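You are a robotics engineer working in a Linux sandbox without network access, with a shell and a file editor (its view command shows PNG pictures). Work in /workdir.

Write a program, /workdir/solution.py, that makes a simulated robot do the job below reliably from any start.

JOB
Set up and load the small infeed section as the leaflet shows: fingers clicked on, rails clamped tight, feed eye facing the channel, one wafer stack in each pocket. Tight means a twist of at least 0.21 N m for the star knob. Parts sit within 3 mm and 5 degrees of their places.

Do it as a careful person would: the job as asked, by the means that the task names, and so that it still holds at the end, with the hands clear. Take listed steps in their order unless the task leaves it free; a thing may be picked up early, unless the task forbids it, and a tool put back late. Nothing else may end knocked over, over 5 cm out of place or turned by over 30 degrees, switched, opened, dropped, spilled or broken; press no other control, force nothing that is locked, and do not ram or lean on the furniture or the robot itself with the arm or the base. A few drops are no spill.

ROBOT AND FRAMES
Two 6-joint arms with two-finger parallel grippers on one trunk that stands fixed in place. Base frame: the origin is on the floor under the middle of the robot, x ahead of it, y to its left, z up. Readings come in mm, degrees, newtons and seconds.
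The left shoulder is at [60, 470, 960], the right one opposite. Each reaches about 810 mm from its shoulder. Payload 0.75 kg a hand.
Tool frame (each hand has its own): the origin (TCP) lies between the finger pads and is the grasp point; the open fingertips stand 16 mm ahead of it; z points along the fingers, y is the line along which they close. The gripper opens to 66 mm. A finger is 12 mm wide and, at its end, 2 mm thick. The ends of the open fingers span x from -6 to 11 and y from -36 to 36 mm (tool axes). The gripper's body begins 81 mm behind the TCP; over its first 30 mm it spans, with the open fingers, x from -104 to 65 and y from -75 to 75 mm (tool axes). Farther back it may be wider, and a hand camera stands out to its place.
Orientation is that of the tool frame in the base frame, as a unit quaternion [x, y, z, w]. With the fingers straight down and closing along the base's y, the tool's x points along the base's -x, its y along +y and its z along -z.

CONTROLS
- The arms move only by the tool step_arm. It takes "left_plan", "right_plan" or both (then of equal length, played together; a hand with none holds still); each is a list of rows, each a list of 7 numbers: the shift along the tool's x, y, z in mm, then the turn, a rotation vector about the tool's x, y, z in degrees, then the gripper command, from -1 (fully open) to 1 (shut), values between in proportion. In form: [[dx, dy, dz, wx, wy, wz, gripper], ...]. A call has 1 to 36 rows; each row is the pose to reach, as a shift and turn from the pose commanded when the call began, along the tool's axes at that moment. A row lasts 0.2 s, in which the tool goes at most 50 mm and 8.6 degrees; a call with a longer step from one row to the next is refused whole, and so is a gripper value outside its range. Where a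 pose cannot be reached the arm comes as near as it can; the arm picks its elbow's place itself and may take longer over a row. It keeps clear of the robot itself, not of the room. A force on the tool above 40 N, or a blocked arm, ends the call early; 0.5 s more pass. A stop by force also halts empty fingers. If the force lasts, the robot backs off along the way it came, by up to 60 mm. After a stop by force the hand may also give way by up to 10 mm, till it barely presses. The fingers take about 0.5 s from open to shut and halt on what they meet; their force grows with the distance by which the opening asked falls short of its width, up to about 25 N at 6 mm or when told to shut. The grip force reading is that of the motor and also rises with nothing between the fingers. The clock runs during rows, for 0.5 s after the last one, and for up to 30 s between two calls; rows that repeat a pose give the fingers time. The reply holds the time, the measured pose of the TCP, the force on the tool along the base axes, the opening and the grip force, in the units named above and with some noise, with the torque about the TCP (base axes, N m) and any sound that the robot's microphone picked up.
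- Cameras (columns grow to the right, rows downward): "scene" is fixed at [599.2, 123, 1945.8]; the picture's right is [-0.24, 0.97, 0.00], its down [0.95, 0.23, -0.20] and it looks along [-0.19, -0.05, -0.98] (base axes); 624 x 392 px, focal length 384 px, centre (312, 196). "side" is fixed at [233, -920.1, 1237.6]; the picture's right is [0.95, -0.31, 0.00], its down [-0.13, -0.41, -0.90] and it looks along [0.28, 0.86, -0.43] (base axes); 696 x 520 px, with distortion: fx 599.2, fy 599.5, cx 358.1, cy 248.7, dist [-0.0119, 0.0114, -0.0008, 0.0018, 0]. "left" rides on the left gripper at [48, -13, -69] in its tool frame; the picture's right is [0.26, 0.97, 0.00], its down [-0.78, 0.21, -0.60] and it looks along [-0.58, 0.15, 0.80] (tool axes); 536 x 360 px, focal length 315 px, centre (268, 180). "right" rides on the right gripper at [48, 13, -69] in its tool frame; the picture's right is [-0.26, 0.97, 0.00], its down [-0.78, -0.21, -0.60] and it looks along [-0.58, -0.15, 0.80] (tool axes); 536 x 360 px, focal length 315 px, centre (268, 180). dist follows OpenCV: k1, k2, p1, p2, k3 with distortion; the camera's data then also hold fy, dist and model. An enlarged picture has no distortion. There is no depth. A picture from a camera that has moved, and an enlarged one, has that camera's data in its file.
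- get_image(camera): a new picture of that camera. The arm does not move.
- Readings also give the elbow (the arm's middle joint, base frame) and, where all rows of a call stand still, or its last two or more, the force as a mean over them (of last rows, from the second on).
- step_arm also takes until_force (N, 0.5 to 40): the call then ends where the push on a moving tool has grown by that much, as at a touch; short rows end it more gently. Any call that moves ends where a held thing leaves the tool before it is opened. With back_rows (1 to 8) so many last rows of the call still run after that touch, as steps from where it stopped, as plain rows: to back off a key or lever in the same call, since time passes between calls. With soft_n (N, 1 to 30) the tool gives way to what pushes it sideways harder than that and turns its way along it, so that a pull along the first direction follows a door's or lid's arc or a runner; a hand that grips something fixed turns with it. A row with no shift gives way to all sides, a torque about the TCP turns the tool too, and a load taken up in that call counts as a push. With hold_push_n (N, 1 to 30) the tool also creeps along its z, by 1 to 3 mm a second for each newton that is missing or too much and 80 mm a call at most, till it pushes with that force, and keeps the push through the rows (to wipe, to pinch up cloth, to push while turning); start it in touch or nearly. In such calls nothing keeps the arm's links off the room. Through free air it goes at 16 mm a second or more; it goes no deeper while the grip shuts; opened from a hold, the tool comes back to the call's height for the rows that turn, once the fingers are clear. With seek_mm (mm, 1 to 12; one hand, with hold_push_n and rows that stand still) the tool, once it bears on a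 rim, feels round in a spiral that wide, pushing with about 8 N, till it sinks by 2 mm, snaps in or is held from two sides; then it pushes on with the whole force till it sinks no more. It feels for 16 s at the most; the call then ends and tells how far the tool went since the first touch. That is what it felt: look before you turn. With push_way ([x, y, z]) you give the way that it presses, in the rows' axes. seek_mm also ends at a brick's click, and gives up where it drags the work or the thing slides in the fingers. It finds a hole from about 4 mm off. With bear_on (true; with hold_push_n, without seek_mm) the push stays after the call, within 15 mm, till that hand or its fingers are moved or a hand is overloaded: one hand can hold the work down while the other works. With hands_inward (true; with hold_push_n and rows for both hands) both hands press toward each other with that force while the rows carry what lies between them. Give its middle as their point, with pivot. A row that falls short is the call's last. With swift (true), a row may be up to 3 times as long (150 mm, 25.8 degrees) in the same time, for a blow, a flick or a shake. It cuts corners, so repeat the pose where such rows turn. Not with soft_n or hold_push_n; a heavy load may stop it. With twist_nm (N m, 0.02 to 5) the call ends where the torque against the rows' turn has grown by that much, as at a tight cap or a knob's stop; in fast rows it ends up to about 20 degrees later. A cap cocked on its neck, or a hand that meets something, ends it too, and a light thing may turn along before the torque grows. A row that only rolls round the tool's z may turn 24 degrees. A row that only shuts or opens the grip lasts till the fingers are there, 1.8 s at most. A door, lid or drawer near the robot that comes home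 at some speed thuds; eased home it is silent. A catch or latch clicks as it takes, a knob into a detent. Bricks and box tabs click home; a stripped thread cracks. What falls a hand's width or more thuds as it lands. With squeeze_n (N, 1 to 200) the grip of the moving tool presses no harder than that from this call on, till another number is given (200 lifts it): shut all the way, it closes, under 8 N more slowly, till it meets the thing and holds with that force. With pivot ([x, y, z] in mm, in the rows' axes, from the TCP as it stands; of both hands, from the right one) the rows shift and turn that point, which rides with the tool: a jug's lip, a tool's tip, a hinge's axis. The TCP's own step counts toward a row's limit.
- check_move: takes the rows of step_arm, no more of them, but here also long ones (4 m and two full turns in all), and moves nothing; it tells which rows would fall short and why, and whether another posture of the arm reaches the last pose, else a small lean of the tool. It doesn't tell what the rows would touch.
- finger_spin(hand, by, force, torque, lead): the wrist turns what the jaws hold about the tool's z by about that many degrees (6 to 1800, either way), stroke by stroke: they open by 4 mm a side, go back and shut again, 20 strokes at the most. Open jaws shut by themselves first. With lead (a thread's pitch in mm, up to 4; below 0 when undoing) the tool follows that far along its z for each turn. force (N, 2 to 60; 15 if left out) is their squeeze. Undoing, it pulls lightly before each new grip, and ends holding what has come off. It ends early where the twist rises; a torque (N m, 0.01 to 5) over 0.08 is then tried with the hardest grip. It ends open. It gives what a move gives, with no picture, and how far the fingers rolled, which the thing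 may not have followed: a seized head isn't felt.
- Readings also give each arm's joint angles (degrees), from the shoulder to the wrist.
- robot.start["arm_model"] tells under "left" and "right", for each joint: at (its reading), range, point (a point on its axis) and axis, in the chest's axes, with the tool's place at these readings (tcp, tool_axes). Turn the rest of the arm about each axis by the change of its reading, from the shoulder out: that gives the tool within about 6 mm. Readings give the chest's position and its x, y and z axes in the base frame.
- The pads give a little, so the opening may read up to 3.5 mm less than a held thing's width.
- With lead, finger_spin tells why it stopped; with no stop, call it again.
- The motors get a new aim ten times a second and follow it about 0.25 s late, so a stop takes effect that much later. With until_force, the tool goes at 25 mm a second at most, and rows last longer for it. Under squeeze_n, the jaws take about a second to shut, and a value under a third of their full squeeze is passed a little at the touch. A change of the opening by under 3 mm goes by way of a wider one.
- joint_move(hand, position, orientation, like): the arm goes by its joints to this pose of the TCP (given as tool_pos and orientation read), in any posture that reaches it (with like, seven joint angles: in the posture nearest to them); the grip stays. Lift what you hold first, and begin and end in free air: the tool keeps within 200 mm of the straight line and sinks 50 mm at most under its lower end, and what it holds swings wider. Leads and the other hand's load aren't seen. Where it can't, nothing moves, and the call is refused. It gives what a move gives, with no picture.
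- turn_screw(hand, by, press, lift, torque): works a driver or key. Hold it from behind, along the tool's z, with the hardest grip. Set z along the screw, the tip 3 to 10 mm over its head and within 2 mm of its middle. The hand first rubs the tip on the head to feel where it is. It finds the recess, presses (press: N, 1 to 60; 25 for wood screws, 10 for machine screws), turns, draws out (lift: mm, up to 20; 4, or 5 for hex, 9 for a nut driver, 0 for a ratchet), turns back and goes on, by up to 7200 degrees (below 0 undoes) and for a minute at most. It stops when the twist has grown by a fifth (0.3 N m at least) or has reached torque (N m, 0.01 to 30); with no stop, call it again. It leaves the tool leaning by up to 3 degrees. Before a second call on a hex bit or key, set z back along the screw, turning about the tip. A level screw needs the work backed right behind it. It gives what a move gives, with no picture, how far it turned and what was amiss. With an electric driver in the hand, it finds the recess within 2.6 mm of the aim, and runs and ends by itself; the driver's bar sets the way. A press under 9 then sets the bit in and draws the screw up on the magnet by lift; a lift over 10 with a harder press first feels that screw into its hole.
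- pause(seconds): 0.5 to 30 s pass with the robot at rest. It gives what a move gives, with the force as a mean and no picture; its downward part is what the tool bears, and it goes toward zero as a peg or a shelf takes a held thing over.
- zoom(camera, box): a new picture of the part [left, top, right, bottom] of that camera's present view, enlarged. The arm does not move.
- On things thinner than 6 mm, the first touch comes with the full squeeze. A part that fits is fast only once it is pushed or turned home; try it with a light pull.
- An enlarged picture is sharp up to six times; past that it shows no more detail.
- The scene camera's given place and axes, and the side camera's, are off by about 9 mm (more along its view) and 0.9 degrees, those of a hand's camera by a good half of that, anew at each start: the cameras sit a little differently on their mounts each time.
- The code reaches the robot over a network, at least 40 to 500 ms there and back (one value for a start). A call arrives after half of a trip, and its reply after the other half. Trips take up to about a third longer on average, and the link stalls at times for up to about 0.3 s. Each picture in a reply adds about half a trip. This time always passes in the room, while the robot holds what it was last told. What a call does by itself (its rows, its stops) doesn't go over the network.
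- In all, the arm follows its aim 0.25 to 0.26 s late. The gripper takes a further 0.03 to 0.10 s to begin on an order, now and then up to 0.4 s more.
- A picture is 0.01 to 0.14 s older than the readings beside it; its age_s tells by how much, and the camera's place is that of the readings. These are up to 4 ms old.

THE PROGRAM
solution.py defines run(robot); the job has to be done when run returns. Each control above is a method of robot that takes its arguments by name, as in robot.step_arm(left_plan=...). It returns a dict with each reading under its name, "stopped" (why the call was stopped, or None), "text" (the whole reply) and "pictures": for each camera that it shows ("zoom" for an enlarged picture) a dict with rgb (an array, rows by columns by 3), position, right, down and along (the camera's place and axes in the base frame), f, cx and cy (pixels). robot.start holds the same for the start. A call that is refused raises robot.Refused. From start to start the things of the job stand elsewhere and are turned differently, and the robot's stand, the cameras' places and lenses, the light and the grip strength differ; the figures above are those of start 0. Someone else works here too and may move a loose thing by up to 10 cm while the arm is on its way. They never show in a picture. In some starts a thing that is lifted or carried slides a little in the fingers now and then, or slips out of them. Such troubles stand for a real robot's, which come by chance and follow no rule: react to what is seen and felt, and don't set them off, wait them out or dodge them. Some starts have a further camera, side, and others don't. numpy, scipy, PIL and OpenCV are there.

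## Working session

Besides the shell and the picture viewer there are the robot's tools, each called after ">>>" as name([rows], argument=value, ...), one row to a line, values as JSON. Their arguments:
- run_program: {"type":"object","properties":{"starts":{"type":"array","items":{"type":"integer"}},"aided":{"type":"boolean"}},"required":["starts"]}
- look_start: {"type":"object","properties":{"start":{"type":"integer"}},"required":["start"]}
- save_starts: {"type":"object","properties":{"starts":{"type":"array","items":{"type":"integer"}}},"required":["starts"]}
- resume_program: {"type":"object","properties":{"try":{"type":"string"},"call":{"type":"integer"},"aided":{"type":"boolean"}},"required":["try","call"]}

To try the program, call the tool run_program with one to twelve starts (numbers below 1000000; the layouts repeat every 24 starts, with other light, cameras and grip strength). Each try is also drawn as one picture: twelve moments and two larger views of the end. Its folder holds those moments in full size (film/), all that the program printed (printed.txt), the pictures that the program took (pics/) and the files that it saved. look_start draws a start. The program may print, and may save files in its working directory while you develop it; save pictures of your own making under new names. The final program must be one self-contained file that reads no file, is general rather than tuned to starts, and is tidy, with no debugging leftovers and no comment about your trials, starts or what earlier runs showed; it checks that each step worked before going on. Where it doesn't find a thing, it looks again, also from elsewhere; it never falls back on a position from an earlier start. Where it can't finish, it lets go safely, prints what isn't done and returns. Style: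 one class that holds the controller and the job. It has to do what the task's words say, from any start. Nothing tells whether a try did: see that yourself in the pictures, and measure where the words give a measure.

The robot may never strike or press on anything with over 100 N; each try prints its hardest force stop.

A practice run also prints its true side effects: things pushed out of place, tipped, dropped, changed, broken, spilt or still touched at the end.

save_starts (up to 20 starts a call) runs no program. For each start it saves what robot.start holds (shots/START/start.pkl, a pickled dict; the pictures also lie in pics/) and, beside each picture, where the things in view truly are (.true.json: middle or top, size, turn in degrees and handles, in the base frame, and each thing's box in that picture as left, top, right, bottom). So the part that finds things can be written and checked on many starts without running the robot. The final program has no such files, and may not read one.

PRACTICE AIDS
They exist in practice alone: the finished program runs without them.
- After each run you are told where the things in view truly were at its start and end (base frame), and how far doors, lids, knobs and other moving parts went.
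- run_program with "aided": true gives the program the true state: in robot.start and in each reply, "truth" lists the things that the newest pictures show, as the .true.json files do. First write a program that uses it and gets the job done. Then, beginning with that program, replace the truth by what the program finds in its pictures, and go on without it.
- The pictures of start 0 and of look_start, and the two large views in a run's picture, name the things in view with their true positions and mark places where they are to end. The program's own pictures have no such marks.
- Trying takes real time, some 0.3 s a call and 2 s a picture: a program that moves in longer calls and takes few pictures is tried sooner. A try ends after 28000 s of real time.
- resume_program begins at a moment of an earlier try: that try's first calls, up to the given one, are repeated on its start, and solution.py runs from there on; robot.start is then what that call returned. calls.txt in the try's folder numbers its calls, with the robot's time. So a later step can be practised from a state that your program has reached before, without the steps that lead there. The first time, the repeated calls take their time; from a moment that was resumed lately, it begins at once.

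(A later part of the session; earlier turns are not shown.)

```bash
cd /workdir && cat src/c_vision.py src/cc_finding.py src/cd_planning.py
```

```text
# ---------------------------------------------------------------------------- fitting shapes to pictures

def view_of(picture):
    """A picture made ready for fitting; `read` is the camera's pose as reported."""
    rgb = np.asarray(picture["rgb"], np.float32)
    tone = cv2.GaussianBlur(np.log(rgb + 25), (0, 0), 1.0)
    du, dv = (cv2.Sobel(tone, -1, a, b, scale=1 / 8) for a, b in ((1, 0), (0, 1)))
    grain = float(np.quantile(np.sqrt((du ** 2 + dv ** 2).sum(-1))[::4, ::4], 0.4))
    axes = np.c_[picture["right"], picture["down"], picture["along"]]
    return SimpleNamespace(rgb=rgb, slope=np.dstack([du, dv]), faint=max(2.5 * grain, 0.008), f=picture["f"],
                           centre=np.array([picture["cx"], picture["cy"]]) - 0.5, size=np.array(rgb.shape[1::-1]),
                           read=pose_of(picture["position"], Rotation.from_matrix(axes).as_matrix()),
                           covered=np.zeros(rgb.shape[:2], np.uint8), maps={})


def pixels(view, points):
    """Pixels of points given in the camera's axes."""
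    return view.centre + view.f * points[..., :2] / np.maximum(points[..., 2:], 1.0)


def lookup(image, uv, outside=0):
    """The image's values at the pixels nearest to uv."""
    u, v = np.rint(np.clip(uv[..., 0], -1, 1e4)).astype(int), np.rint(np.clip(uv[..., 1], -1, 1e4)).astype(int)
    inside = (u >= 0) & (v >= 0) & (u < image.shape[1]) & (v < image.shape[0])
    return np.where(inside, image[v * inside, u * inside], outside)


def hidden(points, eye, bodies):
    """Which points lie behind one of the convex bodies, seen from the eye."""
    result = np.zeros(len(points), bool)
    for planes in bodies:
        start = planes[:, :3] @ eye + planes[:, 3] + 0.15
        rate = (points - eye) @ planes[:, :3].T
        crossing = -start / np.where(abs(rate) < 1e-9, 1e-9, rate)
        enters = np.where(rate <= -1e-9, crossing, 0).max(1)
        leaves = np.where(rate > -1e-9, crossing, 1).min(1)
        result |= enters < np.minimum(leaves, 1)
    return result


def edge_points(view, shape, pose, screens=(), most=400, whole=False):
    """Points on the shape's edges that should show (with `whole`, also outside the picture), in the shape's axes.

    With them come the edges' directions and, for points on the outline, the directions away from the shape.
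    """
    eye = inverse(pose)[:3, 3]
    e = shape.edges
    first, second = (((eye - e[:, :3]) * e[:, k:k + 3]).sum(1) > 0 for k in (6, 9))
    shows = (first != second) | (first & (e[:, 13] > 0))
    e, rim = e[shows], (first != second)[shows]
    length = np.linalg.norm(e[:, 3:6] - e[:, :3], axis=1)
    pieces = np.ceil(length / max(0.2, length.sum() / (3 * most if whole else 8000))).astype(int)
    index = np.repeat(np.arange(len(e)), pieces)
    along = (np.arange(len(index)) - np.repeat(np.cumsum(pieces) - pieces, pieces) + 0.5) / pieces[index]
    step = e[index, 3:6] - e[index, :3]
    points = e[index, :3] + step * along[:, None]
    extent = 10 * (length / pieces)[index]
    if not whole:
        seen = apply(pose, points)
        uv = pixels(view, seen)
        extent = np.linalg.norm(pixels(view, apply(pose, points + step / pieces[index, None])) - uv, axis=1)
        extent *= (seen[:, 2] > 15) & (uv > 3).all(1) & (uv < view.size - 4).all(1) & (lookup(view.covered, uv) == 0)
    extent *= np.minimum(1, 60 / length[index]) ** 0.6
    marks = np.cumsum(extent) // max(2.5, extent.sum() / most)
    chosen = np.flatnonzero(np.diff(marks, prepend=0))
    chosen = chosen[~hidden(points[chosen], eye, [*shape.planes, *(p @ pose for p in screens)])]
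    points, index, way = points[chosen], index[chosen], unit(step[chosen])
    corner = e[index, 6:9] + e[index, 9:12]
    outward = unit(np.cross(way, points - eye))
    outward *= (np.sign((outward * corner).sum(1)) * rim[index])[:, None]
    return points + e[index, 12:13] * (np.where(rim[index, None], outward, unit(corner)) - corner), way, outward


def edge_lines(view, pose, points, way):
    """Pixels and picture normals of edge points, and how each moves along its normal as the pose changes."""
    seen = apply(pose, points)
    uv = pixels(view, seen)
    normal = unit(pixels(view, apply(pose, points + 0.1 * way)) - uv)[:, ::-1] * [1, -1]
    pull = np.c_[normal * view.f, -(normal * (uv - view.centre)).sum(1)] / seen[:, 2:] @ pose[:3, :3]
    return uv, normal, np.c_[pull, np.cross(points, pull) * RAD]


def nearest_edges(view, uv, normal, reach):
    """Distance along each normal to the likeliest edge within reach, and that edge's strength from 0 to 1."""
    steps = np.arange(-int(reach) - 2, int(reach) + 3, dtype=np.float32)
    line = uv[:, None] + steps[:, None] * normal[:, None]
    side = (normal[:, ::-1] * [1, -1])[:, None]
    du = dv = 0
    for offset in (-1.5, 0, 1.5):
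        at = (line + offset * side).astype(np.float32)
        du = du + cv2.remap(view.slope[..., :3], at, None, cv2.INTER_LINEAR) / 3
        dv = dv + cv2.remap(view.slope[..., 3:], at, None, cv2.INTER_LINEAR) / 3
    across = np.linalg.norm(du * normal[:, :1, None] + dv * normal[:, 1:, None], axis=-1)
    askew = np.linalg.norm(du * side[..., :1] + dv * side[..., 1:], axis=-1)
    before, here, after = across[:, :-2], across[:, 1:-1], across[:, 2:]
    peak = (here >= before) & (here > after) & (here > 0.8 * view.faint) & (here > 1.5 * askew[:, 1:-1])
    strength = peak * here / (here + 2 * view.faint) * (lookup(view.covered, line[:, 1:-1], 1) == 0)
    rows, best = np.arange(len(uv)), np.argmax(strength * np.exp(-(steps[1:-1] / reach) ** 2), axis=1)
    bend = (before + after - 2 * here)[rows, best]
    return steps[1:-1][best] + 0.5 * (before - after)[rows, best] / np.minimum(bend, -1e-9), strength[rows, best]


def refine(view, shape, guess, cov, start=None, screens=(), reach=6.0, most=400):
    """Pulls the shape's edges onto those in the picture. Poses are in the camera's axes.

    The result holds the pose, the share of edge points that met an edge, and what the picture alone says
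    about changes of that pose (`weight` and `pull`, the two sides of the normal equations).
    """
    pose, prior = guess if start is None else start, np.linalg.inv(cov)
    fit = SimpleNamespace(pose=pose, support=0.0, count=0, weight=np.zeros((6, 6)), pull=np.zeros(6), strain=0.0)
    for stage, width in enumerate(np.geomspace(max(reach, 2.5), 2.0, 7)):
        if stage % 2 == 0:
            points, way, outward = edge_points(view, shape, pose, screens, most)
        if len(points) < 8:
            return fit
        uv, normal, rates = edge_lines(view, pose, points, way)
        noise = np.hypot(0.5, shape.rough * np.linalg.norm(rates[:, :3], axis=1))
        width = max(width, 2.5 * float(np.median(noise)))
        gap, strength = nearest_edges(view, uv, normal, width)
        gap = np.where(strength > 0, gap, 0)
        drift, change = between(guess, pose), np.zeros(6)
        for _ in range(4):
            miss = gap - rates @ change
            trust = strength / (1 + (miss / np.maximum(noise, width / 4)) ** 2) ** 2 / noise ** 2
            trust *= min(1.0, 40 / len(points))
            weight = rates.T @ (trust[:, None] * rates)
            change = np.linalg.solve(weight + prior, rates.T @ (trust * gap) - prior @ drift)
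        pose = pose @ nudge(change)
    miss, drift = gap - rates @ change, between(guess, pose)
    met = (strength > 0) & (abs(miss) < 2 * noise)
    return SimpleNamespace(pose=pose, support=float(met.mean()), count=len(points), weight=weight,
                           pull=rates.T @ (trust * miss), strain=float(np.sqrt(drift @ prior @ drift)),
                           points=points, way=way, met=met, outward=outward)


def edge_distances(view):
    """For each of eight directions, every pixel's distance to the nearest edge that faces that way."""
    if "edges" not in view.maps:
        du, dv = view.slope[..., :3], view.slope[..., 3:]
        uu, vv, uv = (du * du).sum(-1), (dv * dv).sum(-1), (du * dv).sum(-1)
        facing, size = 0.5 * np.arctan2(2 * uv, uu - vv), np.sqrt(uu + vv) * 100 / view.faint
        thin = cv2.Canny((size * np.cos(facing)).astype(np.int16), (size * np.sin(facing)).astype(np.int16),
                         130, 220, L2gradient=True) > 0
        view.maps["edges"] = np.stack([
            cv2.distanceTransform((~(thin & (abs(wrap(facing / RAD - 22.5 * k, 180)) < 22))).astype(np.uint8),
                                  cv2.DIST_L2, 3) for k in range(8)])
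    return view.maps["edges"]


def search(view, shape, guess, cov, screens=(), tries=4, most=400):
    """Looks for the shape anywhere within the spread `cov` round the guess, and refines the best finds."""
    points, way, _ = edge_points(view, shape, guess, screens, 220)
    if len(points) < 8:
        return refine(view, shape, guess, cov, screens=screens)
    _, normal, rates = edge_lines(view, guess, points, way)
    blur = float(np.median(np.sqrt(((rates @ cov) * rates).sum(1))))
    if blur < 2.5:
        return refine(view, shape, guess, cov, screens=screens, most=most)
    facing = np.rint(np.arctan2(normal[:, 1], normal[:, 0]) / RAD / 22.5).astype(int) % 8
    distances, root = edge_distances(view), np.linalg.cholesky(cov)
    dice = np.random.default_rng(0)

    def spots(draws):
        changes = draws @ root.T
        axes = guess[:3, :3] @ Rotation.from_rotvec(changes[:, 3:] * RAD).as_matrix()
        seen = points.astype(np.float32) @ axes.transpose(0, 2, 1).astype(np.float32)
        return pixels(view, seen + apply(guess, changes[:, :3])[:, None].astype(np.float32))

    draws = 1.15 * dice.standard_normal((2500, 6))
    finest = max(2.5, 0.6 * view.f / float(np.median(apply(guess, points)[:, 2])))
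    for width in np.geomspace(max(0.6 * blur, finest), finest, 5):
        uv = spots(draws)
        u, v = (np.clip(np.rint(uv[..., k]), 0, view.size[k] - 1).astype(int) for k in (0, 1))
        lost = (abs(uv[..., 0] - u) > 1) | (abs(uv[..., 1] - v) > 1) | (view.covered[v, u] > 0)
        score = np.where(lost, 0.3, np.maximum(0, 1 - distances[facing, v, u] / width)).mean(1)
        order = np.argsort(0.002 * (draws ** 2).sum(1) - score)[:300]
        leaders, free = [], np.ones(len(order), bool)
        while free.any() and len(leaders) < 30:
            leaders.append(order[np.argmax(free)])
            free &= abs(uv[order] - uv[leaders[-1]]).mean((1, 2)) > 0.4 * width
        best = draws[leaders]
        steps = dice.standard_normal((1200, 6)) * dice.uniform(0.1, 0.7, (1200, 1)) * width / blur
        draws = np.r_[best, best[(len(best) * dice.random(1200) ** 2).astype(int)] + steps]
    fits = [refine(view, shape, guess, cov, guess @ nudge(root @ draw), screens, 2.4 * finest, most)
            for draw in best[:tries]]
    return max(fits, key=lambda fit: fit.support - 0.003 * fit.strain ** 2)


# ---------------------------------------------------------------------------- finding things in pictures

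def ramp(value, low, high):
    return np.clip((value - low) / (high - low), 0, 1)


def silhouette(view, bodies, pose, margin):
    """What these convex bodies, given by their corners, cover in the picture, with `margin` mm round them."""
    mask = np.zeros(view.size[::-1], np.uint8)
    for corners in bodies:
        seen = apply(pose, corners)
        ahead, behind = seen[seen[:, 2] > 8][:, None], seen[seen[:, 2] <= 8]
        if len(ahead):
            cuts = ahead + (behind - ahead) * (ahead[..., 2:] - 8) / (ahead - behind)[..., 2:]
            hull = cv2.convexHull(pixels(view, np.r_[ahead[:, 0], cuts.reshape(-1, 3)]).astype(np.int32))
            cv2.fillConvexPoly(mask, hull, 1)
            cv2.polylines(mask, [hull], True, 1, int(2 * margin * view.f / np.linalg.norm(seen.mean(0))) + 1)
    return mask


def shown(view, points, bodies=()):
    """Which points, given in base axes, the picture shows."""
    seen = apply(inverse(view.pose), points)
    return ((seen[:, 2] > 20) & (lookup(view.covered, pixels(view, seen), 1) == 0)
            & ~hidden(points, view.pose[:3, 3], bodies))


def tints(view):
    """How pale, dark, blue, red or like the table each pixel is, judged by the table's hue in that camera."""
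    if "table" not in view.maps:
        r, g, b = np.moveaxis(np.log(cv2.GaussianBlur(view.rgb, (0, 0), 0.8) + 12) - view.hue, -1, 0)
        table = (abs(r - b) < 0.1) & (abs(b - g) < 0.07) & (g > np.log(75)) & (view.covered == 0)
        light = g - (np.median(g[table]) if table.mean() > 0.02 else np.log(125))
        grey, red, blue = ramp(r - b, 0.13, 0.28), ramp(r - g, 0.55, 0.8), ramp(b - g, 0.14, 0.26)
        other = 1 - np.maximum(red, blue)
        dark = ramp(-light, 0.3, 0.55) * np.maximum(grey, ramp(-light, 0.6, 0.8)) * other
        pale = np.maximum(grey, ramp(light, 0.4, 0.6)) * (1 - ramp(-light, 0.45, 0.7)) * other
        view.maps.update(pale=pale, dark=dark, blue=1 - other, red=red, table=other * (1 - np.maximum(pale, dark)))
    return view.maps


def fresh_colour(view, kind, things):
    """For each pixel: 1 for the part's colour where no known thing accounts for it, -1 for the bare table."""
    if things is not view.maps.get("things"):
        view.maps.update(things=things, known=silhouette(view, things.corners, inverse(view.pose), 2.0))
    own, table = tints(view)[kind.tint], tints(view)["table"]
    return (own * (1 - view.maps["known"]) - table - 0.4 * (1 - own - table)) * (1 - view.covered)


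def rough_bed(view):
    """The bed's middle to a few centimetres, by its yellow carriers and red post."""
    x, y = np.meshgrid(np.arange(200, 900, 2.0), np.arange(-700, 700, 2.0), indexing="ij")

    def colours(height):
        uv = pixels(view, apply(inverse(view.pose), np.dstack([x, y, np.full_like(x, TABLE + height)])))
        return np.moveaxis(cv2.remap(view.rgb, uv.astype(np.float32), None, cv2.INTER_LINEAR) + 12, -1, 0)

    def patch(image, size, at=(0, 0)):
        return np.roll(cv2.blur(image, (size[1] // 2 | 1, size[0] // 2 | 1)), [-int(a) // 2 for a in at], (0, 1))

    r, g, b = colours(40)
    yellow, blue = np.clip((np.minimum(r, 1.15 * g) - b) / r - 0.2, 0, 0.3), np.clip((b - r) / b - 0.08, 0, 0.15)
    r, g, b = colours(60)
    red = np.clip((r - np.maximum(g, b)) / r - 0.15, 0, 0.3)
    score = (sum(patch(yellow, (16, 26), (0, 78 * k)) for k in range(-3, 4)) + 3 * patch(red, (22, 28), (88, -40))
             - 30 * patch(blue, (150, 520)))
    best = np.argmax(score)
    return shift(x.flat[best], y.flat[best], TABLE)


def grid(middle, half, step):
    """Points that cover a level rectangle."""
    x, y = np.meshgrid(*(np.arange(-(h // step), h // step + 1) * step for h in np.broadcast_to(half, 2)),
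                       indexing="ij")
    return np.dstack([x, y, 0 * x]) + middle


def patches(view, kind, fresh, area):
    """Groups of spots, out of a 2 mm grid, over which the picture shows a lump of the part's colour."""
    uv = pixels(view, apply(inverse(view.pose), area + 0.6 * kind.rests[0][:3, 3]))
    own, width = lookup(fresh, uv).astype(np.float32), int(0.4 * np.ptp(kind.points, axis=0).min()) - 2
    core = cv2.blur(own, (width | 1,) * 2) > 0.55
    core &= cv2.blur(np.maximum(own, 0), (int(1.6 * kind.radius) | 1,) * 2) < 0.5
    count, labels = cv2.connectedComponents(cv2.dilate(core.astype(np.uint8), np.ones((9, 9))))
    groups = []
    for label in range(1, count):
        spots = area[labels == label]
        pieces = np.ceil((np.ptp(spots, axis=0) + 1) / 70)
        cells = ((spots - spots.min(0)) * pieces // (np.ptp(spots, axis=0) + 1)) @ [100, 1, 0]
        groups += [spots[cells == cell] for cell in np.unique(cells)]
    return groups


def outline_scores(view, kind, fresh, spots, stance, slack, screens=()):
    """For a part in this stance at each spot, how well its edges and colour suit the picture, from -1 to 1."""
    middle = spots.mean(0)
    pose = inverse(view.pose) @ shift(*middle) @ stance
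    points, way, outward = edge_points(view, kind.face, pose, screens, 70, whole=True)
    if len(points) < 10:
        return np.zeros(len(spots))
    offsets = ((spots - middle) @ view.pose[:3, :3])[:, None].astype(np.float32)
    inner, outer = flanks(kind, pose, points, outward, 0.8 * slack + 0.5)
    uv, inner, outer = (pixels(view, apply(pose, p).astype(np.float32) + offsets) for p in (points, inner, outer))
    normal = edge_lines(view, pose, points, way)[1]
    facing = np.rint(np.arctan2(normal[:, 1], normal[:, 0]) / RAD / 22.5).astype(int) % 8
    u, v = (np.clip(np.rint(uv[..., k]), 0, view.size[k] - 1).astype(int) for k in (0, 1))
    reach = 1.5 + 1.3 * slack * view.f / np.linalg.norm(pose[:3, 3])
    edges = (np.maximum(0, 1 - edge_distances(view)[facing, v, u] / reach) - 0.3) * (lookup(view.covered, uv, 1) == 0)
    colour = (lookup(fresh, inner).sum(1) - lookup(fresh, outer).sum(1)) / max(2 * inner.shape[1], 50)
    return 0.7 * edges.sum(1) / max(len(points), 45) + 0.5 * colour


def flanks(kind, pose, points, outward, depth):
    """Points just inside and just outside the part's outline."""
    eye = inverse(pose)[:3, 3]
    outer = points + depth * outward
    free = outward.any(1) & ~hidden(2 * outer - eye, eye, kind.face.planes)
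    return (points - depth * outward)[free], outer[free]


def likely_poses(sights, kind, spots, fallen=False, slack=2.0):
    """The best place for each stance of a part, best first. A sight is a view, its fresh colour and its screens."""
    found = []
    for number, rest in enumerate(kind.rests if fallen else kind.rests[:1]):
        for yaw in range(0, 180, 15) if number else kind.yaws:
            stance = turn("z", yaw) @ rest
            scores = sum(outline_scores(view, kind, fresh, spots, stance, slack, screens)
                         for view, fresh, screens in sights)
            found.append((scores.max(), shift(*spots[scores.argmax()]) @ stance))
    return sorted(found, key=lambda find: -find[0])


def judge(view, kind, fresh, fit, screens):
    """Gives a fit its merit: the edges that it meets, less the wrong colours inside and outside its outline."""
    fit.merit = 0.0
    if fit.count:
        points, _, outward = edge_points(view, kind.face, fit.pose, screens)
        inner, outer = (pixels(view, apply(fit.pose, flank)) for flank in flanks(kind, fit.pose, points, outward, 2.5))
        own, hollow, crowded = (marks.sum() / max(len(marks), 1) for marks in (
            lookup(tints(view)[kind.tint], inner), lookup(fresh, inner) < -0.6, lookup(fresh, outer) > 0.5))
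        crosswise = fit.met[abs(fit.way[:, 0]) < 0.9]
        support = min(fit.support, 0.3 + crosswise.sum() / (len(crosswise) + 1)) if kind is RAIL else fit.support
        fit.merit = (support - hollow - 0.5 * crowded - max(0, 0.5 - own)) * min(1.0, fit.count / 70)
    return fit


def clashes(part, things):
    """Whether the part would stand inside one of the things."""
    points = apply(part.pose, 0.7 * part.kind.points)
    return any((points @ planes[:, :3].T + planes[:, 3] < 0).all(1).mean() > 0.1 for planes in things.planes)


def turn_eye(view, part, things):
    """The eye's box looks alike in four ways; this takes the one that best suits where red was seen and not seen."""
    poses = [part.pose @ flip for flip in FLIPS]
    for k, pose in enumerate(poses):
        points = apply(pose, LENS)
        plain = shown(view, points, things.planes) * ramp(unit(view.pose[:3, 3] - points) @ pose[:3, 0], 0.15, 0.35)
        red = lookup(tints(view)["red"], pixels(view, apply(inverse(view.pose), points)))
        part.votes[k] += (plain * (2 * red - 0.6)).mean()
    best = np.argmax(part.votes + [(0.05 if part.fallen else 9) * pose[2, 2] for pose in poses])
    part.pose, part.votes = poses[best], part.votes[np.arange(4) ^ best]


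# ---------------------------------------------------------------------------- room and reach

MAP_CORNER, MAP_SIZE = np.array([0, -760]), np.array([1050, 1520])
MARGINS = (0, 2, 3, 5, 8, 22)
MARGIN_COSTS = np.array([40, 8, 4, 2, 1, 0.5])
SLACKS = np.array([14, 10, 6])  # by which the jaws may open wider than what they are to hold
DETOUR_COST = 7.0  # of setting a part down to take it anew
HOPELESS = 150.0


def height_map(bodies):
    """The height of the highest of these bodies over each square millimetre; rows go with y."""
    heights = np.full(MAP_SIZE[::-1], TABLE, np.float32)
    for corners, planes in zip(bodies.corners, bodies.planes):
        cells = np.rint(corners[:, :2] - MAP_CORNER).astype(np.int32)
        low, high = np.clip([cells.min(0), cells.max(0) + 1], 0, MAP_SIZE)
        region = heights[low[1]:high[1], low[0]:high[0]]
        if region.size:
            inside = np.zeros(region.shape, np.uint8)
            cv2.fillConvexPoly(inside, cv2.convexHull((cells - low).astype(np.int32)), 1)
            x, y = (np.arange(low[k], high[k]) + MAP_CORNER[k] for k in (0, 1))
            top = np.min([-(a * x + b * y[:, None] + d) / c for a, b, c, d in planes if c > 0.1], axis=0)
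            region[:] = np.maximum(region, inside * top)
    return heights


def ground_of(bodies):
    """Height maps of the bodies, grown by each of the margins; only the widest also keeps off the table."""
    heights = height_map(joined(bodies, SHOULDERS))
    grown = [cv2.dilate(heights, np.ones((2 * margin + 1,) * 2, np.uint8)) for margin in MARGINS]
    return cv2.merge([layer + np.float32(0.7 * margin) * ((layer > TABLE) | (margin == MARGINS[-1]))
                      for layer, margin in zip(grown, MARGINS)])


def under(ground, points):
    cells = np.clip(np.rint(points[..., :2]) - MAP_CORNER, 0, MAP_SIZE - 1).astype(int)
    return ground[cells[..., 1], cells[..., 0]]


def lack(ground, points):
    """By how much these points would have to rise to keep each of the margins."""
    return (under(ground, points) - points[..., 2:]).max(-2)


def pose_costs(arm, ground, tools, openings, stretch=0.0):
    """How awkward each tool pose is, for want of reach or of room."""
    joints = joints_for(arm.name, tools @ inverse(nudge(arm.errors[12:18]))) - arm.errors[:6]
    room = joint_room(joints) + stretch
    costs = np.where(room > 0, 2 * ramp(room, 17, 0) ** 2 + 5 * ramp(room, 4, 0) + 3 * (1 + tools[:, 2, 2]) ** 2, np.inf)
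    costs += 7 * shakiness(joints) + 0.6 * ((joints[:, [3, 5]] / 150) ** 2).sum(1)
    able = np.flatnonzero(room > 0)
    points = hand_points(arm.name, np.broadcast_to(openings, len(tools))[able])
    short = lack(ground, points @ tools[able, :3, :3].transpose(0, 2, 1) + tools[able, None, :3, 3])
    costs[able] += ramp(short, 0, 3) @ MARGIN_COSTS + 15 * np.maximum(short[:, 0] - 3, 0)
    return costs


def holds(arm, ground, kind, pose, grips):
    """For each grip, the cost and the tool pose of the arm's best way to hold a part that has this pose."""
    tools = (pose @ np.array(kind.turns))[:, None] @ np.array([g.pose for g in grips])
    openings = np.broadcast_to([g.width + SLACKS[-1] for g in grips], tools.shape[:2])
    slant = abs(tools[..., 2, 1])
    level = (slant < 0.52) & (tools[..., 2, 2] < -0.3)
    costs = np.full(level.shape, np.inf)
    costs[level] = pose_costs(arm, ground, tools[level], openings[level]) + 5 * slant[level]
    best = costs.argmin(0), np.arange(len(grips))
    return costs[best] + [g.cost / 2 for g in grips], tools[best]


def strokes(arm, ground, pose, grips):
    """For each grip, the angle and the first tool pose of the arm's widest clockwise stroke on a knob."""
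    notches = np.array([turn("z", -k * NOTCH / 2) for k in range(28)])
    tools = (pose @ notches)[:, None] @ np.array([g.pose for g in grips])
    costs = [pose_costs(arm, ground, shift(z=z) @ tools.reshape(-1, 4, 4), KNOB_OPENING) for z in (0, KNOB.clear)]
    costs = np.max(costs, 0).reshape(len(notches), -1)
    free = costs < min(costs.min() + 5, 30)
    runs = np.cumprod([np.roll(free, -k, 0) for k in range(len(notches))], 0).sum(0)
    return np.maximum(runs.max(0) - 1, 0) // 2 * NOTCH, tools[runs.argmax(0), np.arange(len(grips))]


def screwed(knob, angle):
    return knob @ turn("z", -angle) @ shift(z=-THREAD * angle / 360)


def leaned(eye, hand, angle):
    """The eye's pose when it leans toward that hand's shoulder, about the mouth of its socket."""
    pivot = shift(*apply(eye, [0, 0, -14])) @ turn("z", heading(shoulder(hand) - eye[:3, 3]))
    return pivot @ turn("y", angle) @ inverse(pivot) @ eye


def way_out(tool, length):
    """The tool's pose after it has risen by so much along the faces of its jaws."""
    return shift(*length * unit(UP - tool[2, 1] * tool[:3, 1])) @ tool


def is_gripped(arm, kind):
    return arm.opening > min(g.width for g in kind.grips) - 4.5


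def is_true(part, bed):
    """Whether a part stands true in its place; a knob may still be high on its stud."""
    off = inverse(bed @ part.kind.places[part.place]) @ part.pose
    return (abs(off[:3, 3]) < part.kind.leeway).all() and (part.kind is KNOB or abs(wrap(heading(off[:, 0]), 180)) < 5)


def free_spots(ground, kind, spots, wish, count):
    """A few spots, out of those given and near the point `wish`, where a part can stand clear of all else."""
    heights = under(ground[..., 0], spots[:, None] + np.concatenate([ring(r, 0) for r in range(4, 70, 4)]))
    heights = heights.reshape(len(spots), -1, 24) - spots[:, None, 2:]
    rings = int(np.linalg.norm(kind.points[:, :2], axis=1).max() + 8) // 4
    level = abs(heights[:, :rings]).max((1, 2)) < 1.5
    costs = np.linalg.norm((spots - wish)[:, :2], axis=1) + 200 * (heights > 15).mean((1, 2)) + spots[:, 2]
    chosen = []
    for spot in spots[level][np.argsort(costs[level])]:
        if len(chosen) < count and all(np.linalg.norm(spot - other) > 70 for other in chosen):
            chosen.append(spot)
    return chosen
```

```bash
cd /workdir && cat src/d_control.py
```

```text
class Infeed:
    """The controller and the job."""

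    def __init__(self, robot):
        self.robot = robot
        self.arms = [SimpleNamespace(name=hand, jaws=-1.0, errors=np.zeros(24), columns=slice(6 + 24 * k, 30 + 24 * k),
                                     way=np.zeros(6), sag=np.zeros(6), bias=np.zeros(3), aim_known=False, resting=False,
                                     low=False, part=None, grip=None, hold=None, wide=None, hues=[], hue=np.zeros(3))
                     for k, hand in enumerate(HANDS)]
        self.sightings, self.parts, self.lost, self.heard, self.stopped = [], [], [], [], ""
        self.note(robot.start)
        for arm in self.arms:
            arm.aim = tool_pose(arm.name, arm.joints)
        self.error_sizes = np.r_[20, 20, 1, 0.05, 0.05, 2, ERROR_SIZES, ERROR_SIZES]
        self.doubt = np.diag(self.error_sizes ** 2)
        self.bed = self.bed_guess = self.leaflet = self.front = None
        self.cleared, self.pops, self.dice = False, 0, np.random.default_rng(0)
        self.ground = ground_of(solid(box(2000, 2000, (0, TABLE + 190))))

    # ------------------------------------------------------------------------ readings

    def note(self, reply):
        self.reply = reply
        for arm in self.arms:
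            joints = np.delete(reply[arm.name + "_joint angles"], 2)
            rates = joint_rates(arm.name, joints)[:3]
            rest = reply[arm.name + "_tool_pos"] + arm.bias - tool_pose(arm.name, joints)[:3, 3]
            arm.joints = joints + rates.T @ np.linalg.solve(rates @ rates.T + 5 * np.eye(3), rest)
            arm.opening = reply[arm.name + "_opening"]
        for sound in re.findall(r"snap|click|pop", " ".join(re.findall(r"heard.*", reply["text"]))):
            self.hear(sound)

    def hear(self, sound):
        """A pop means that a clicked part has come loose; the nearer to a hand one is, the more it is in doubt."""
        self.heard.append(sound)
        if sound == "pop":
            self.pops = 1 + self.pops * any(part.doubt for part in self.parts)
            for part in self.parts:
                if part.kind.clicks and part.place is not None:
                    part.doubt = max(1 / np.linalg.norm((self.tool(arm) - part.pose)[:3, 3]) for arm in self.arms)

    def true_joints(self, arm, joints):
        return joints + arm.errors[:6] + arm.errors[6:12] * weight_torques(arm.name, joints)

    def tool(self, arm, joints=None):
        """Where the tool truly is at these joint readings."""
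        joints = self.true_joints(arm, arm.joints if joints is None else joints)
        return tool_pose(arm.name, joints) @ nudge(arm.errors[12:18])

    def mount(self, arm):
        return CAMERA_MOUNTS[arm.name] @ nudge(arm.errors[18:])

    def joints_at(self, arm, pose):
        """The joint readings at which the tool truly has this pose."""
        joints = joints_for(arm.name, pose @ inverse(nudge(arm.errors[12:18]))) - arm.errors[:6]
        return joints - arm.errors[6:12] * weight_torques(arm.name, joints)

    # ------------------------------------------------------------------------ moving

    def play(self, plans, **options):
        """Sends each arm through its list of commanded poses; tells whether it got to the end."""
        moves = [list(map(between, [arm.aim, *aims], aims)) for arm, aims in plans]
        longest = np.array([48, 8.2]) * (3 if options.get("swift") else 1)
        sizes = np.linalg.norm(np.reshape(moves, (len(plans), -1, 2, 3)), axis=-1) / longest
        pieces = np.maximum(1, np.ceil(sizes.max((0, 2)))).astype(int)
        rows = [[start @ nudge(move * (k + 1) / count) for start, move, count in zip([arm.aim, *aims], steps, pieces)
                 for k in range(count)] for (arm, aims), steps in zip(plans, moves)]
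        for first in range(0, len(rows[0]), 36):
            orders = {}
            for (arm, _), aims in zip(plans, rows):
                aims = aims[first:first + 36]
                orders[arm.name + "_plan"] = [[*between(arm.aim, aim).tolist(), arm.jaws] for aim in aims]
                arm.aim = aims[-1]
            self.note(self.robot.step_arm(**orders, **options))
            self.stopped = self.reply["stopped"] or "out of reach" * ("out of reach" in self.reply["text"])
            for arm, _ in plans:
                arm.aim_known &= not self.stopped and shakiness(arm.joints) < 0.2
                if self.stopped:
                    self.find_aim(arm)
            self.check_holds()
            if self.stopped:
                return False
        return True

    def aims_for(self, arm, path, force=(0, 0, 0)):
        """Commanded poses that lead the joints along the path in spite of sag and friction, pressing with `force`."""
        aims = []
        for before, joints in zip([arm.joints, *path], path):
            arm.way = np.clip(arm.way + (joints - before) / 0.05, -1, 1)
            sag, slack = dead_band(arm.name, joints)
            press = GIVE * (np.asarray(force) @ joint_rates(arm.name, joints)[:3]) / RAD / 1000
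            command = joints - sag - arm.sag + arm.way * slack + press
            command[1] = min(command[1], JOINT_LIMITS[1, 1])
            aims.append(tool_pose(arm.name, command))
        return aims

    def follow(self, *paths, **options):
        """Moves each arm along its path of joint readings and leaves it at ease."""
        plans = []
        for arm, path in paths:
            aims = self.aims_for(arm, [*path, path[-1], path[-1]])
            arm.way, arm.joints = np.zeros(6), path[-1]
            plans.append((arm, aims + self.aims_for(arm, path[-1:])))
        return self.play(plans, **options)

    def line(self, arm, start, goal, pace, length=None):
        """Joint readings along a straight way at `pace` mm a row, slowing down at its end."""
        move, count = between(start, goal), int((length or distance(start, goal)) / pace) + 1
        shares = np.r_[np.arange(1, count), count - 0.35, count] / count
        return [self.joints_at(arm, start @ nudge(move * share)) for share in shares]

    def glide(self, goals, pace):
        """Moves each arm straight to its goal, all in step."""
        length = max(distance(self.tool(arm), goal) for arm, goal in goals)
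        return self.follow(*((arm, self.line(arm, self.tool(arm), goal, pace, length)) for arm, goal in goals))

    def settle(self, goals, within):
        """Corrects each tool's place until it is within so many mm of its goal along each base axis."""
        shaky = max(shakiness(arm.joints) for arm, _ in goals)
        within = np.add(within, shaky * np.array([0.6, 0.6, 4]))
        for attempt in range(4 + int(6 * shaky)):
            if all(np.linalg.norm((goal - self.tool(arm))[:3, 3] / within) < 1 for arm, goal in goals):
                break
            paths = [(arm, [self.joints_at(arm, goal)]) for arm, goal in goals]
            for arm, path in paths if attempt else ():
                arm.sag = arm.sag + (0.6 - 0.4 * shaky) * np.clip(arm.joints - path[0], -0.3, 0.3)
            self.follow(*paths)

    def find_aim(self, arm):
        """After a call that ended early, a move by the joints makes the commanded pose known again."""
        if not arm.aim_known:
            arm.way = np.zeros(6)
            aim = self.aims_for(arm, [arm.joints])[0]
            self.note(self.robot.joint_move(
                hand=arm.name, position=aim[:3, 3].tolist(), like=np.insert(arm.joints, 2, 0).tolist(),
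                orientation=Rotation.from_matrix(aim[:3, :3]).as_quat().tolist()))
            arm.aim, arm.aim_known = aim, True

    def set_jaws(self, arms, opening, rows=2, **options):
        """Sets the jaws' opening; with no rows they get there during the next move."""
        for arm in arms:
            arm.jaws = float(np.clip(1 - opening / 33, -1, 1))
        if rows:
            self.play([(arm, [arm.aim] * rows) for arm in arms], **options)

    def lack(self, arm, pose):
        """By how much the hand, with what it holds, would have to rise from this pose to keep each margin."""
        points = hand_points(arm.name, [arm.opening, 33 * (1 - arm.jaws)]).reshape(-1, 3)
        if arm.part:
            points = np.r_[points, apply(arm.hold, arm.part.kind.points)]
        return lack(self.ground, apply(pose, points))

    def raised(self, arm, pose, margin):
        return shift(z=np.clip(self.lack(arm, pose)[MARGINS.index(margin)], 0, 90)) @ pose

    def way_to(self, arm, goal):
        """Joint readings that lead straight up, over all that stands about, and straight down to the goal."""
        here = self.tool(arm)
        ends = [self.raised(arm, pose, MARGINS[-1]) for pose in (here, goal)]
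        first, last = (self.joints_at(arm, pose) for pose in ends)
        count = int(np.linalg.norm((last - first) * [1.6, 1.8, 1.5, 1, 1, 1]) / 8) + 1
        over, lifts = np.linspace(first, last, count + 1)[1:], np.zeros(count)
        for k in range(count - 1):
            while lifts[k] < 30 and self.lack(arm, self.tool(arm, over[k] - lifts[k] * np.eye(6)[1]))[-1] > 1:
                lifts[k] += 1
        over[:-1, 1] -= (lifts - 2.5 * abs(np.subtract.outer(range(count), range(count)))).max(1)[:-1]
        rise = self.line(arm, here, ends[0], 15) if ends[0][2, 3] > here[2, 3] + 2 else []
        return [*rise, *over, *self.line(arm, ends[1], goal, 12)]

    def travel(self, arm, goal, alone=True):
        """Takes the tool to the goal; unless both hands are to work, the other one first goes to its rest."""
        for other in self.arms:
            if alone and other is not arm:
                self.rest(other)
        arm.resting, arm.sag = False, np.zeros(6)
        self.find_aim(arm)
        for _ in range(3):
            if self.follow((arm, self.way_to(arm, goal))):
                return
        raise RuntimeError(f"the {arm.name} arm is held up")

    def rest(self, arm, swing=0.0):
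        if not arm.resting or swing:
            self.travel(arm, self.tool(arm, np.array([swing, -15, 100, 0, 90, 0])), alone=False)
            arm.resting = True

    # ------------------------------------------------------------------------ looking

    def look(self, arm, at=None, size=100.0):
        """A picture from the hand's camera, enlarged to show `size` mm round the point `at`."""
        if at is None:
            view = arm.wide = view_of(self.robot.get_image(camera=arm.name)["pictures"][arm.name])
        else:
            seen = apply(inverse(self.tool(arm) @ self.mount(arm)), at)
            half = arm.wide.size / 2 * np.clip(size * arm.wide.f / seen[2] / arm.wide.size[1], 1 / 6, 0.9)
            middle = np.clip(pixels(arm.wide, seen), half, arm.wide.size - half)
            frame = np.r_[middle - half, middle + half].astype(int).tolist()
            view = view_of(self.robot.zoom(camera=arm.name, box=frame)["pictures"]["zoom"])
        view.joints = joints_for(arm.name, view.read @ inverse(CAMERA_MOUNTS[arm.name]))
        miss = (tool_pose(arm.name, view.joints) - tool_pose(arm.name, arm.joints))[:3, 3]
        arm.joints, arm.bias = view.joints, arm.bias + 0.15 * np.clip(miss, -1, 1)
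        view.arm, view.hue, view.pose = arm, arm.hue, self.tool(arm) @ self.mount(arm)
        view.covered = silhouette(view, jaw_bodies(arm.opening), inverse(self.mount(arm)), 1.0)
        return view

    def expected(self, arm, joints):
        """The pose of the bed (or, with no joints, of the jaws) in the hand's camera, and its rates by the errors."""
        rates = np.zeros((6, len(self.error_sizes)))
        own = rates[:, arm.columns]
        if joints is None:
            own[:, 18:] = -adjoint(self.mount(arm))
            return inverse(self.mount(arm)), rates
        frames = [inverse(self.bed) @ frame for frame in link_frames(arm.name, self.true_joints(arm, joints))]
        origins, axes = joint_lines(arm.name, frames)
        tool = frames[-1] @ nudge(arm.errors[12:18])
        camera = tool @ self.mount(arm)
        by_joint = np.r_[np.cross(origins, axes).T * RAD, axes.T]
        own[:] = -np.c_[by_joint, by_joint * weight_torques(arm.name, joints), adjoint(tool), adjoint(camera)]
        rates[:, :6] = np.eye(6)
        return inverse(camera), rates

    def learn(self, arm, joints, fit, blur):
        """Takes in one more sighting and works out the bed's pose and the arms' errors from all of them."""
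        soften = np.linalg.inv(2 * np.eye(6) + fit.weight @ blur)
        self.sightings.append(SimpleNamespace(arm=arm, joints=joints, pose=fit.pose, weight=soften @ fit.weight,
                                              pull=soften @ fit.pull))
        for _ in range(3 if len(self.sightings) < 24 else 1):
            weight = np.diag(self.error_sizes ** -2.0)
            pull = -weight @ np.concatenate([between(self.bed_guess, self.bed), *(a.errors for a in self.arms)])
            for seen in self.sightings:
                pose, rates = self.expected(seen.arm, seen.joints)
                tug = seen.pull - seen.weight @ between(seen.pose, pose)
                seen.misfit = tug @ np.linalg.solve(seen.weight + 0.01 * np.eye(6), tug)
                trust = 1 / np.sqrt(1 + seen.misfit / 20)
                weight += trust * rates.T @ seen.weight @ rates
                pull += trust * rates.T @ tug
            self.doubt = np.linalg.inv(weight)
            change = self.doubt @ pull
            self.bed = self.bed @ nudge(change[:6])
            for each in self.arms:
                each.errors = each.errors + change[each.columns]

    def sight_jaws(self, arm):
        view = self.look(arm)
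        view.covered[:] = 0
        guess, rates = self.expected(arm, None)
        fit = search(view, jaw_lines(arm.opening), guess, rates @ self.doubt @ rates.T + spread(0.5, 0.1))
        if fit.support > 0.6:
            self.learn(arm, None, fit, spread(0.1, 0.1))

    def sight_bed(self, view):
        """Learns from what the picture shows of the bed; tells whether the bed was there."""
        arm = view.arm
        parts = [(part, part.pose) for part in self.parts]
        if arm.part:
            parts.append((arm.part, self.tool(arm) @ arm.hold))
        bodies = [apply(pose, np.concatenate(part.kind.shape.corners)) for part, pose in parts]
        view = copy.copy(view)
        view.covered = view.covered | silhouette(view, bodies, inverse(view.pose), 3.0)
        guess, rates = self.expected(arm, view.joints)
        blur = spread(0.5, 0.15, inverse(guess))
        fit = search(view, BED, guess, rates @ self.doubt @ rates.T + 4 * blur)
        seen = fit.support > 0.5 and fit.count > 60
        if seen:
            self.learn(arm, view.joints, fit, blur)
        return seen

    def sight_table(self, view):
        """Notes the hue that the table round the bed has in this camera."""
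        points = grid(self.bed[:3, 3], (200, 450), 20).reshape(-1, 3)
        uv = pixels(view, apply(inverse(view.pose), points[shown(view, points, placed(BED_BULK, self.bed).planes)]))
        tones = np.log(np.array([lookup(view.rgb[..., k], uv) for k in range(3)]).T + 12)
        view.arm.hues += [tone - tone[1] for tone in tones if tone[2] > tone[0] + 0.05]
        if view.arm.hues:
            view.arm.hue = np.median(view.arm.hues, axis=0).astype(np.float32)

    def viewpoints(self, arm, target, away, lowest=865):
        """Free tool poses from which the hand's camera looks at the target past the jaws."""
        spot = apply(self.mount(arm), away * unit(np.array([0, -0.27, 1])))
        outward = heading(target - shoulder(arm.name))
        turns = (turn("z", outward + swing) @ turn("y", 180 - tilt) @ turn("z", roll)
                 for swing, tilt, roll in itertools.product((-45, 0, 45), (-25, -10, 15, 35), range(-150, 151, 30)))
        poses = np.array([pose_of(target - axes[:3, :3] @ spot, axes) for axes in turns])
        joints = joints_for(arm.name, poses) - arm.errors[:6]
        return [pose for pose in poses[(joint_room(joints) > 6) & (abs(joints[:, 3]) < 80)]
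                if pose[2, 3] > lowest and self.lack(arm, pose)[-1] < -10]

    def calibrate(self, arm):
        """Looks at the jaws, and at the bed from the poses that tell most of the arm's errors; gives the good views."""
        def gain(pose):
            bed, rates = self.expected(arm, self.joints_at(arm, pose))
            return np.linalg.slogdet(spread(0.7, 0.2, inverse(bed)) + rates @ self.doubt @ rates.T)[1]

        for opening in (24, 66):
            self.set_jaws([arm], opening)
            self.sight_jaws(arm)
        views, tried = [], []
        while len(views) < 6 and len(tried) < 3 + 2 * len(views):
            target = apply(self.bed, [0, -HANDS[arm.name] * (190, 110)[len(views) % 2], DECK])
            poses = self.viewpoints(arm, target, (330, 260, 230, 200)[min(len(views), 3)], 865 if views else 930)
            tried.append(max(poses, key=lambda pose: gain(pose) - 50 * is_near(pose, tried)))
            self.travel(arm, tried[-1])
            view = self.look(arm)
            if self.sight_bed(view):
                views.append(view)
        return views
```

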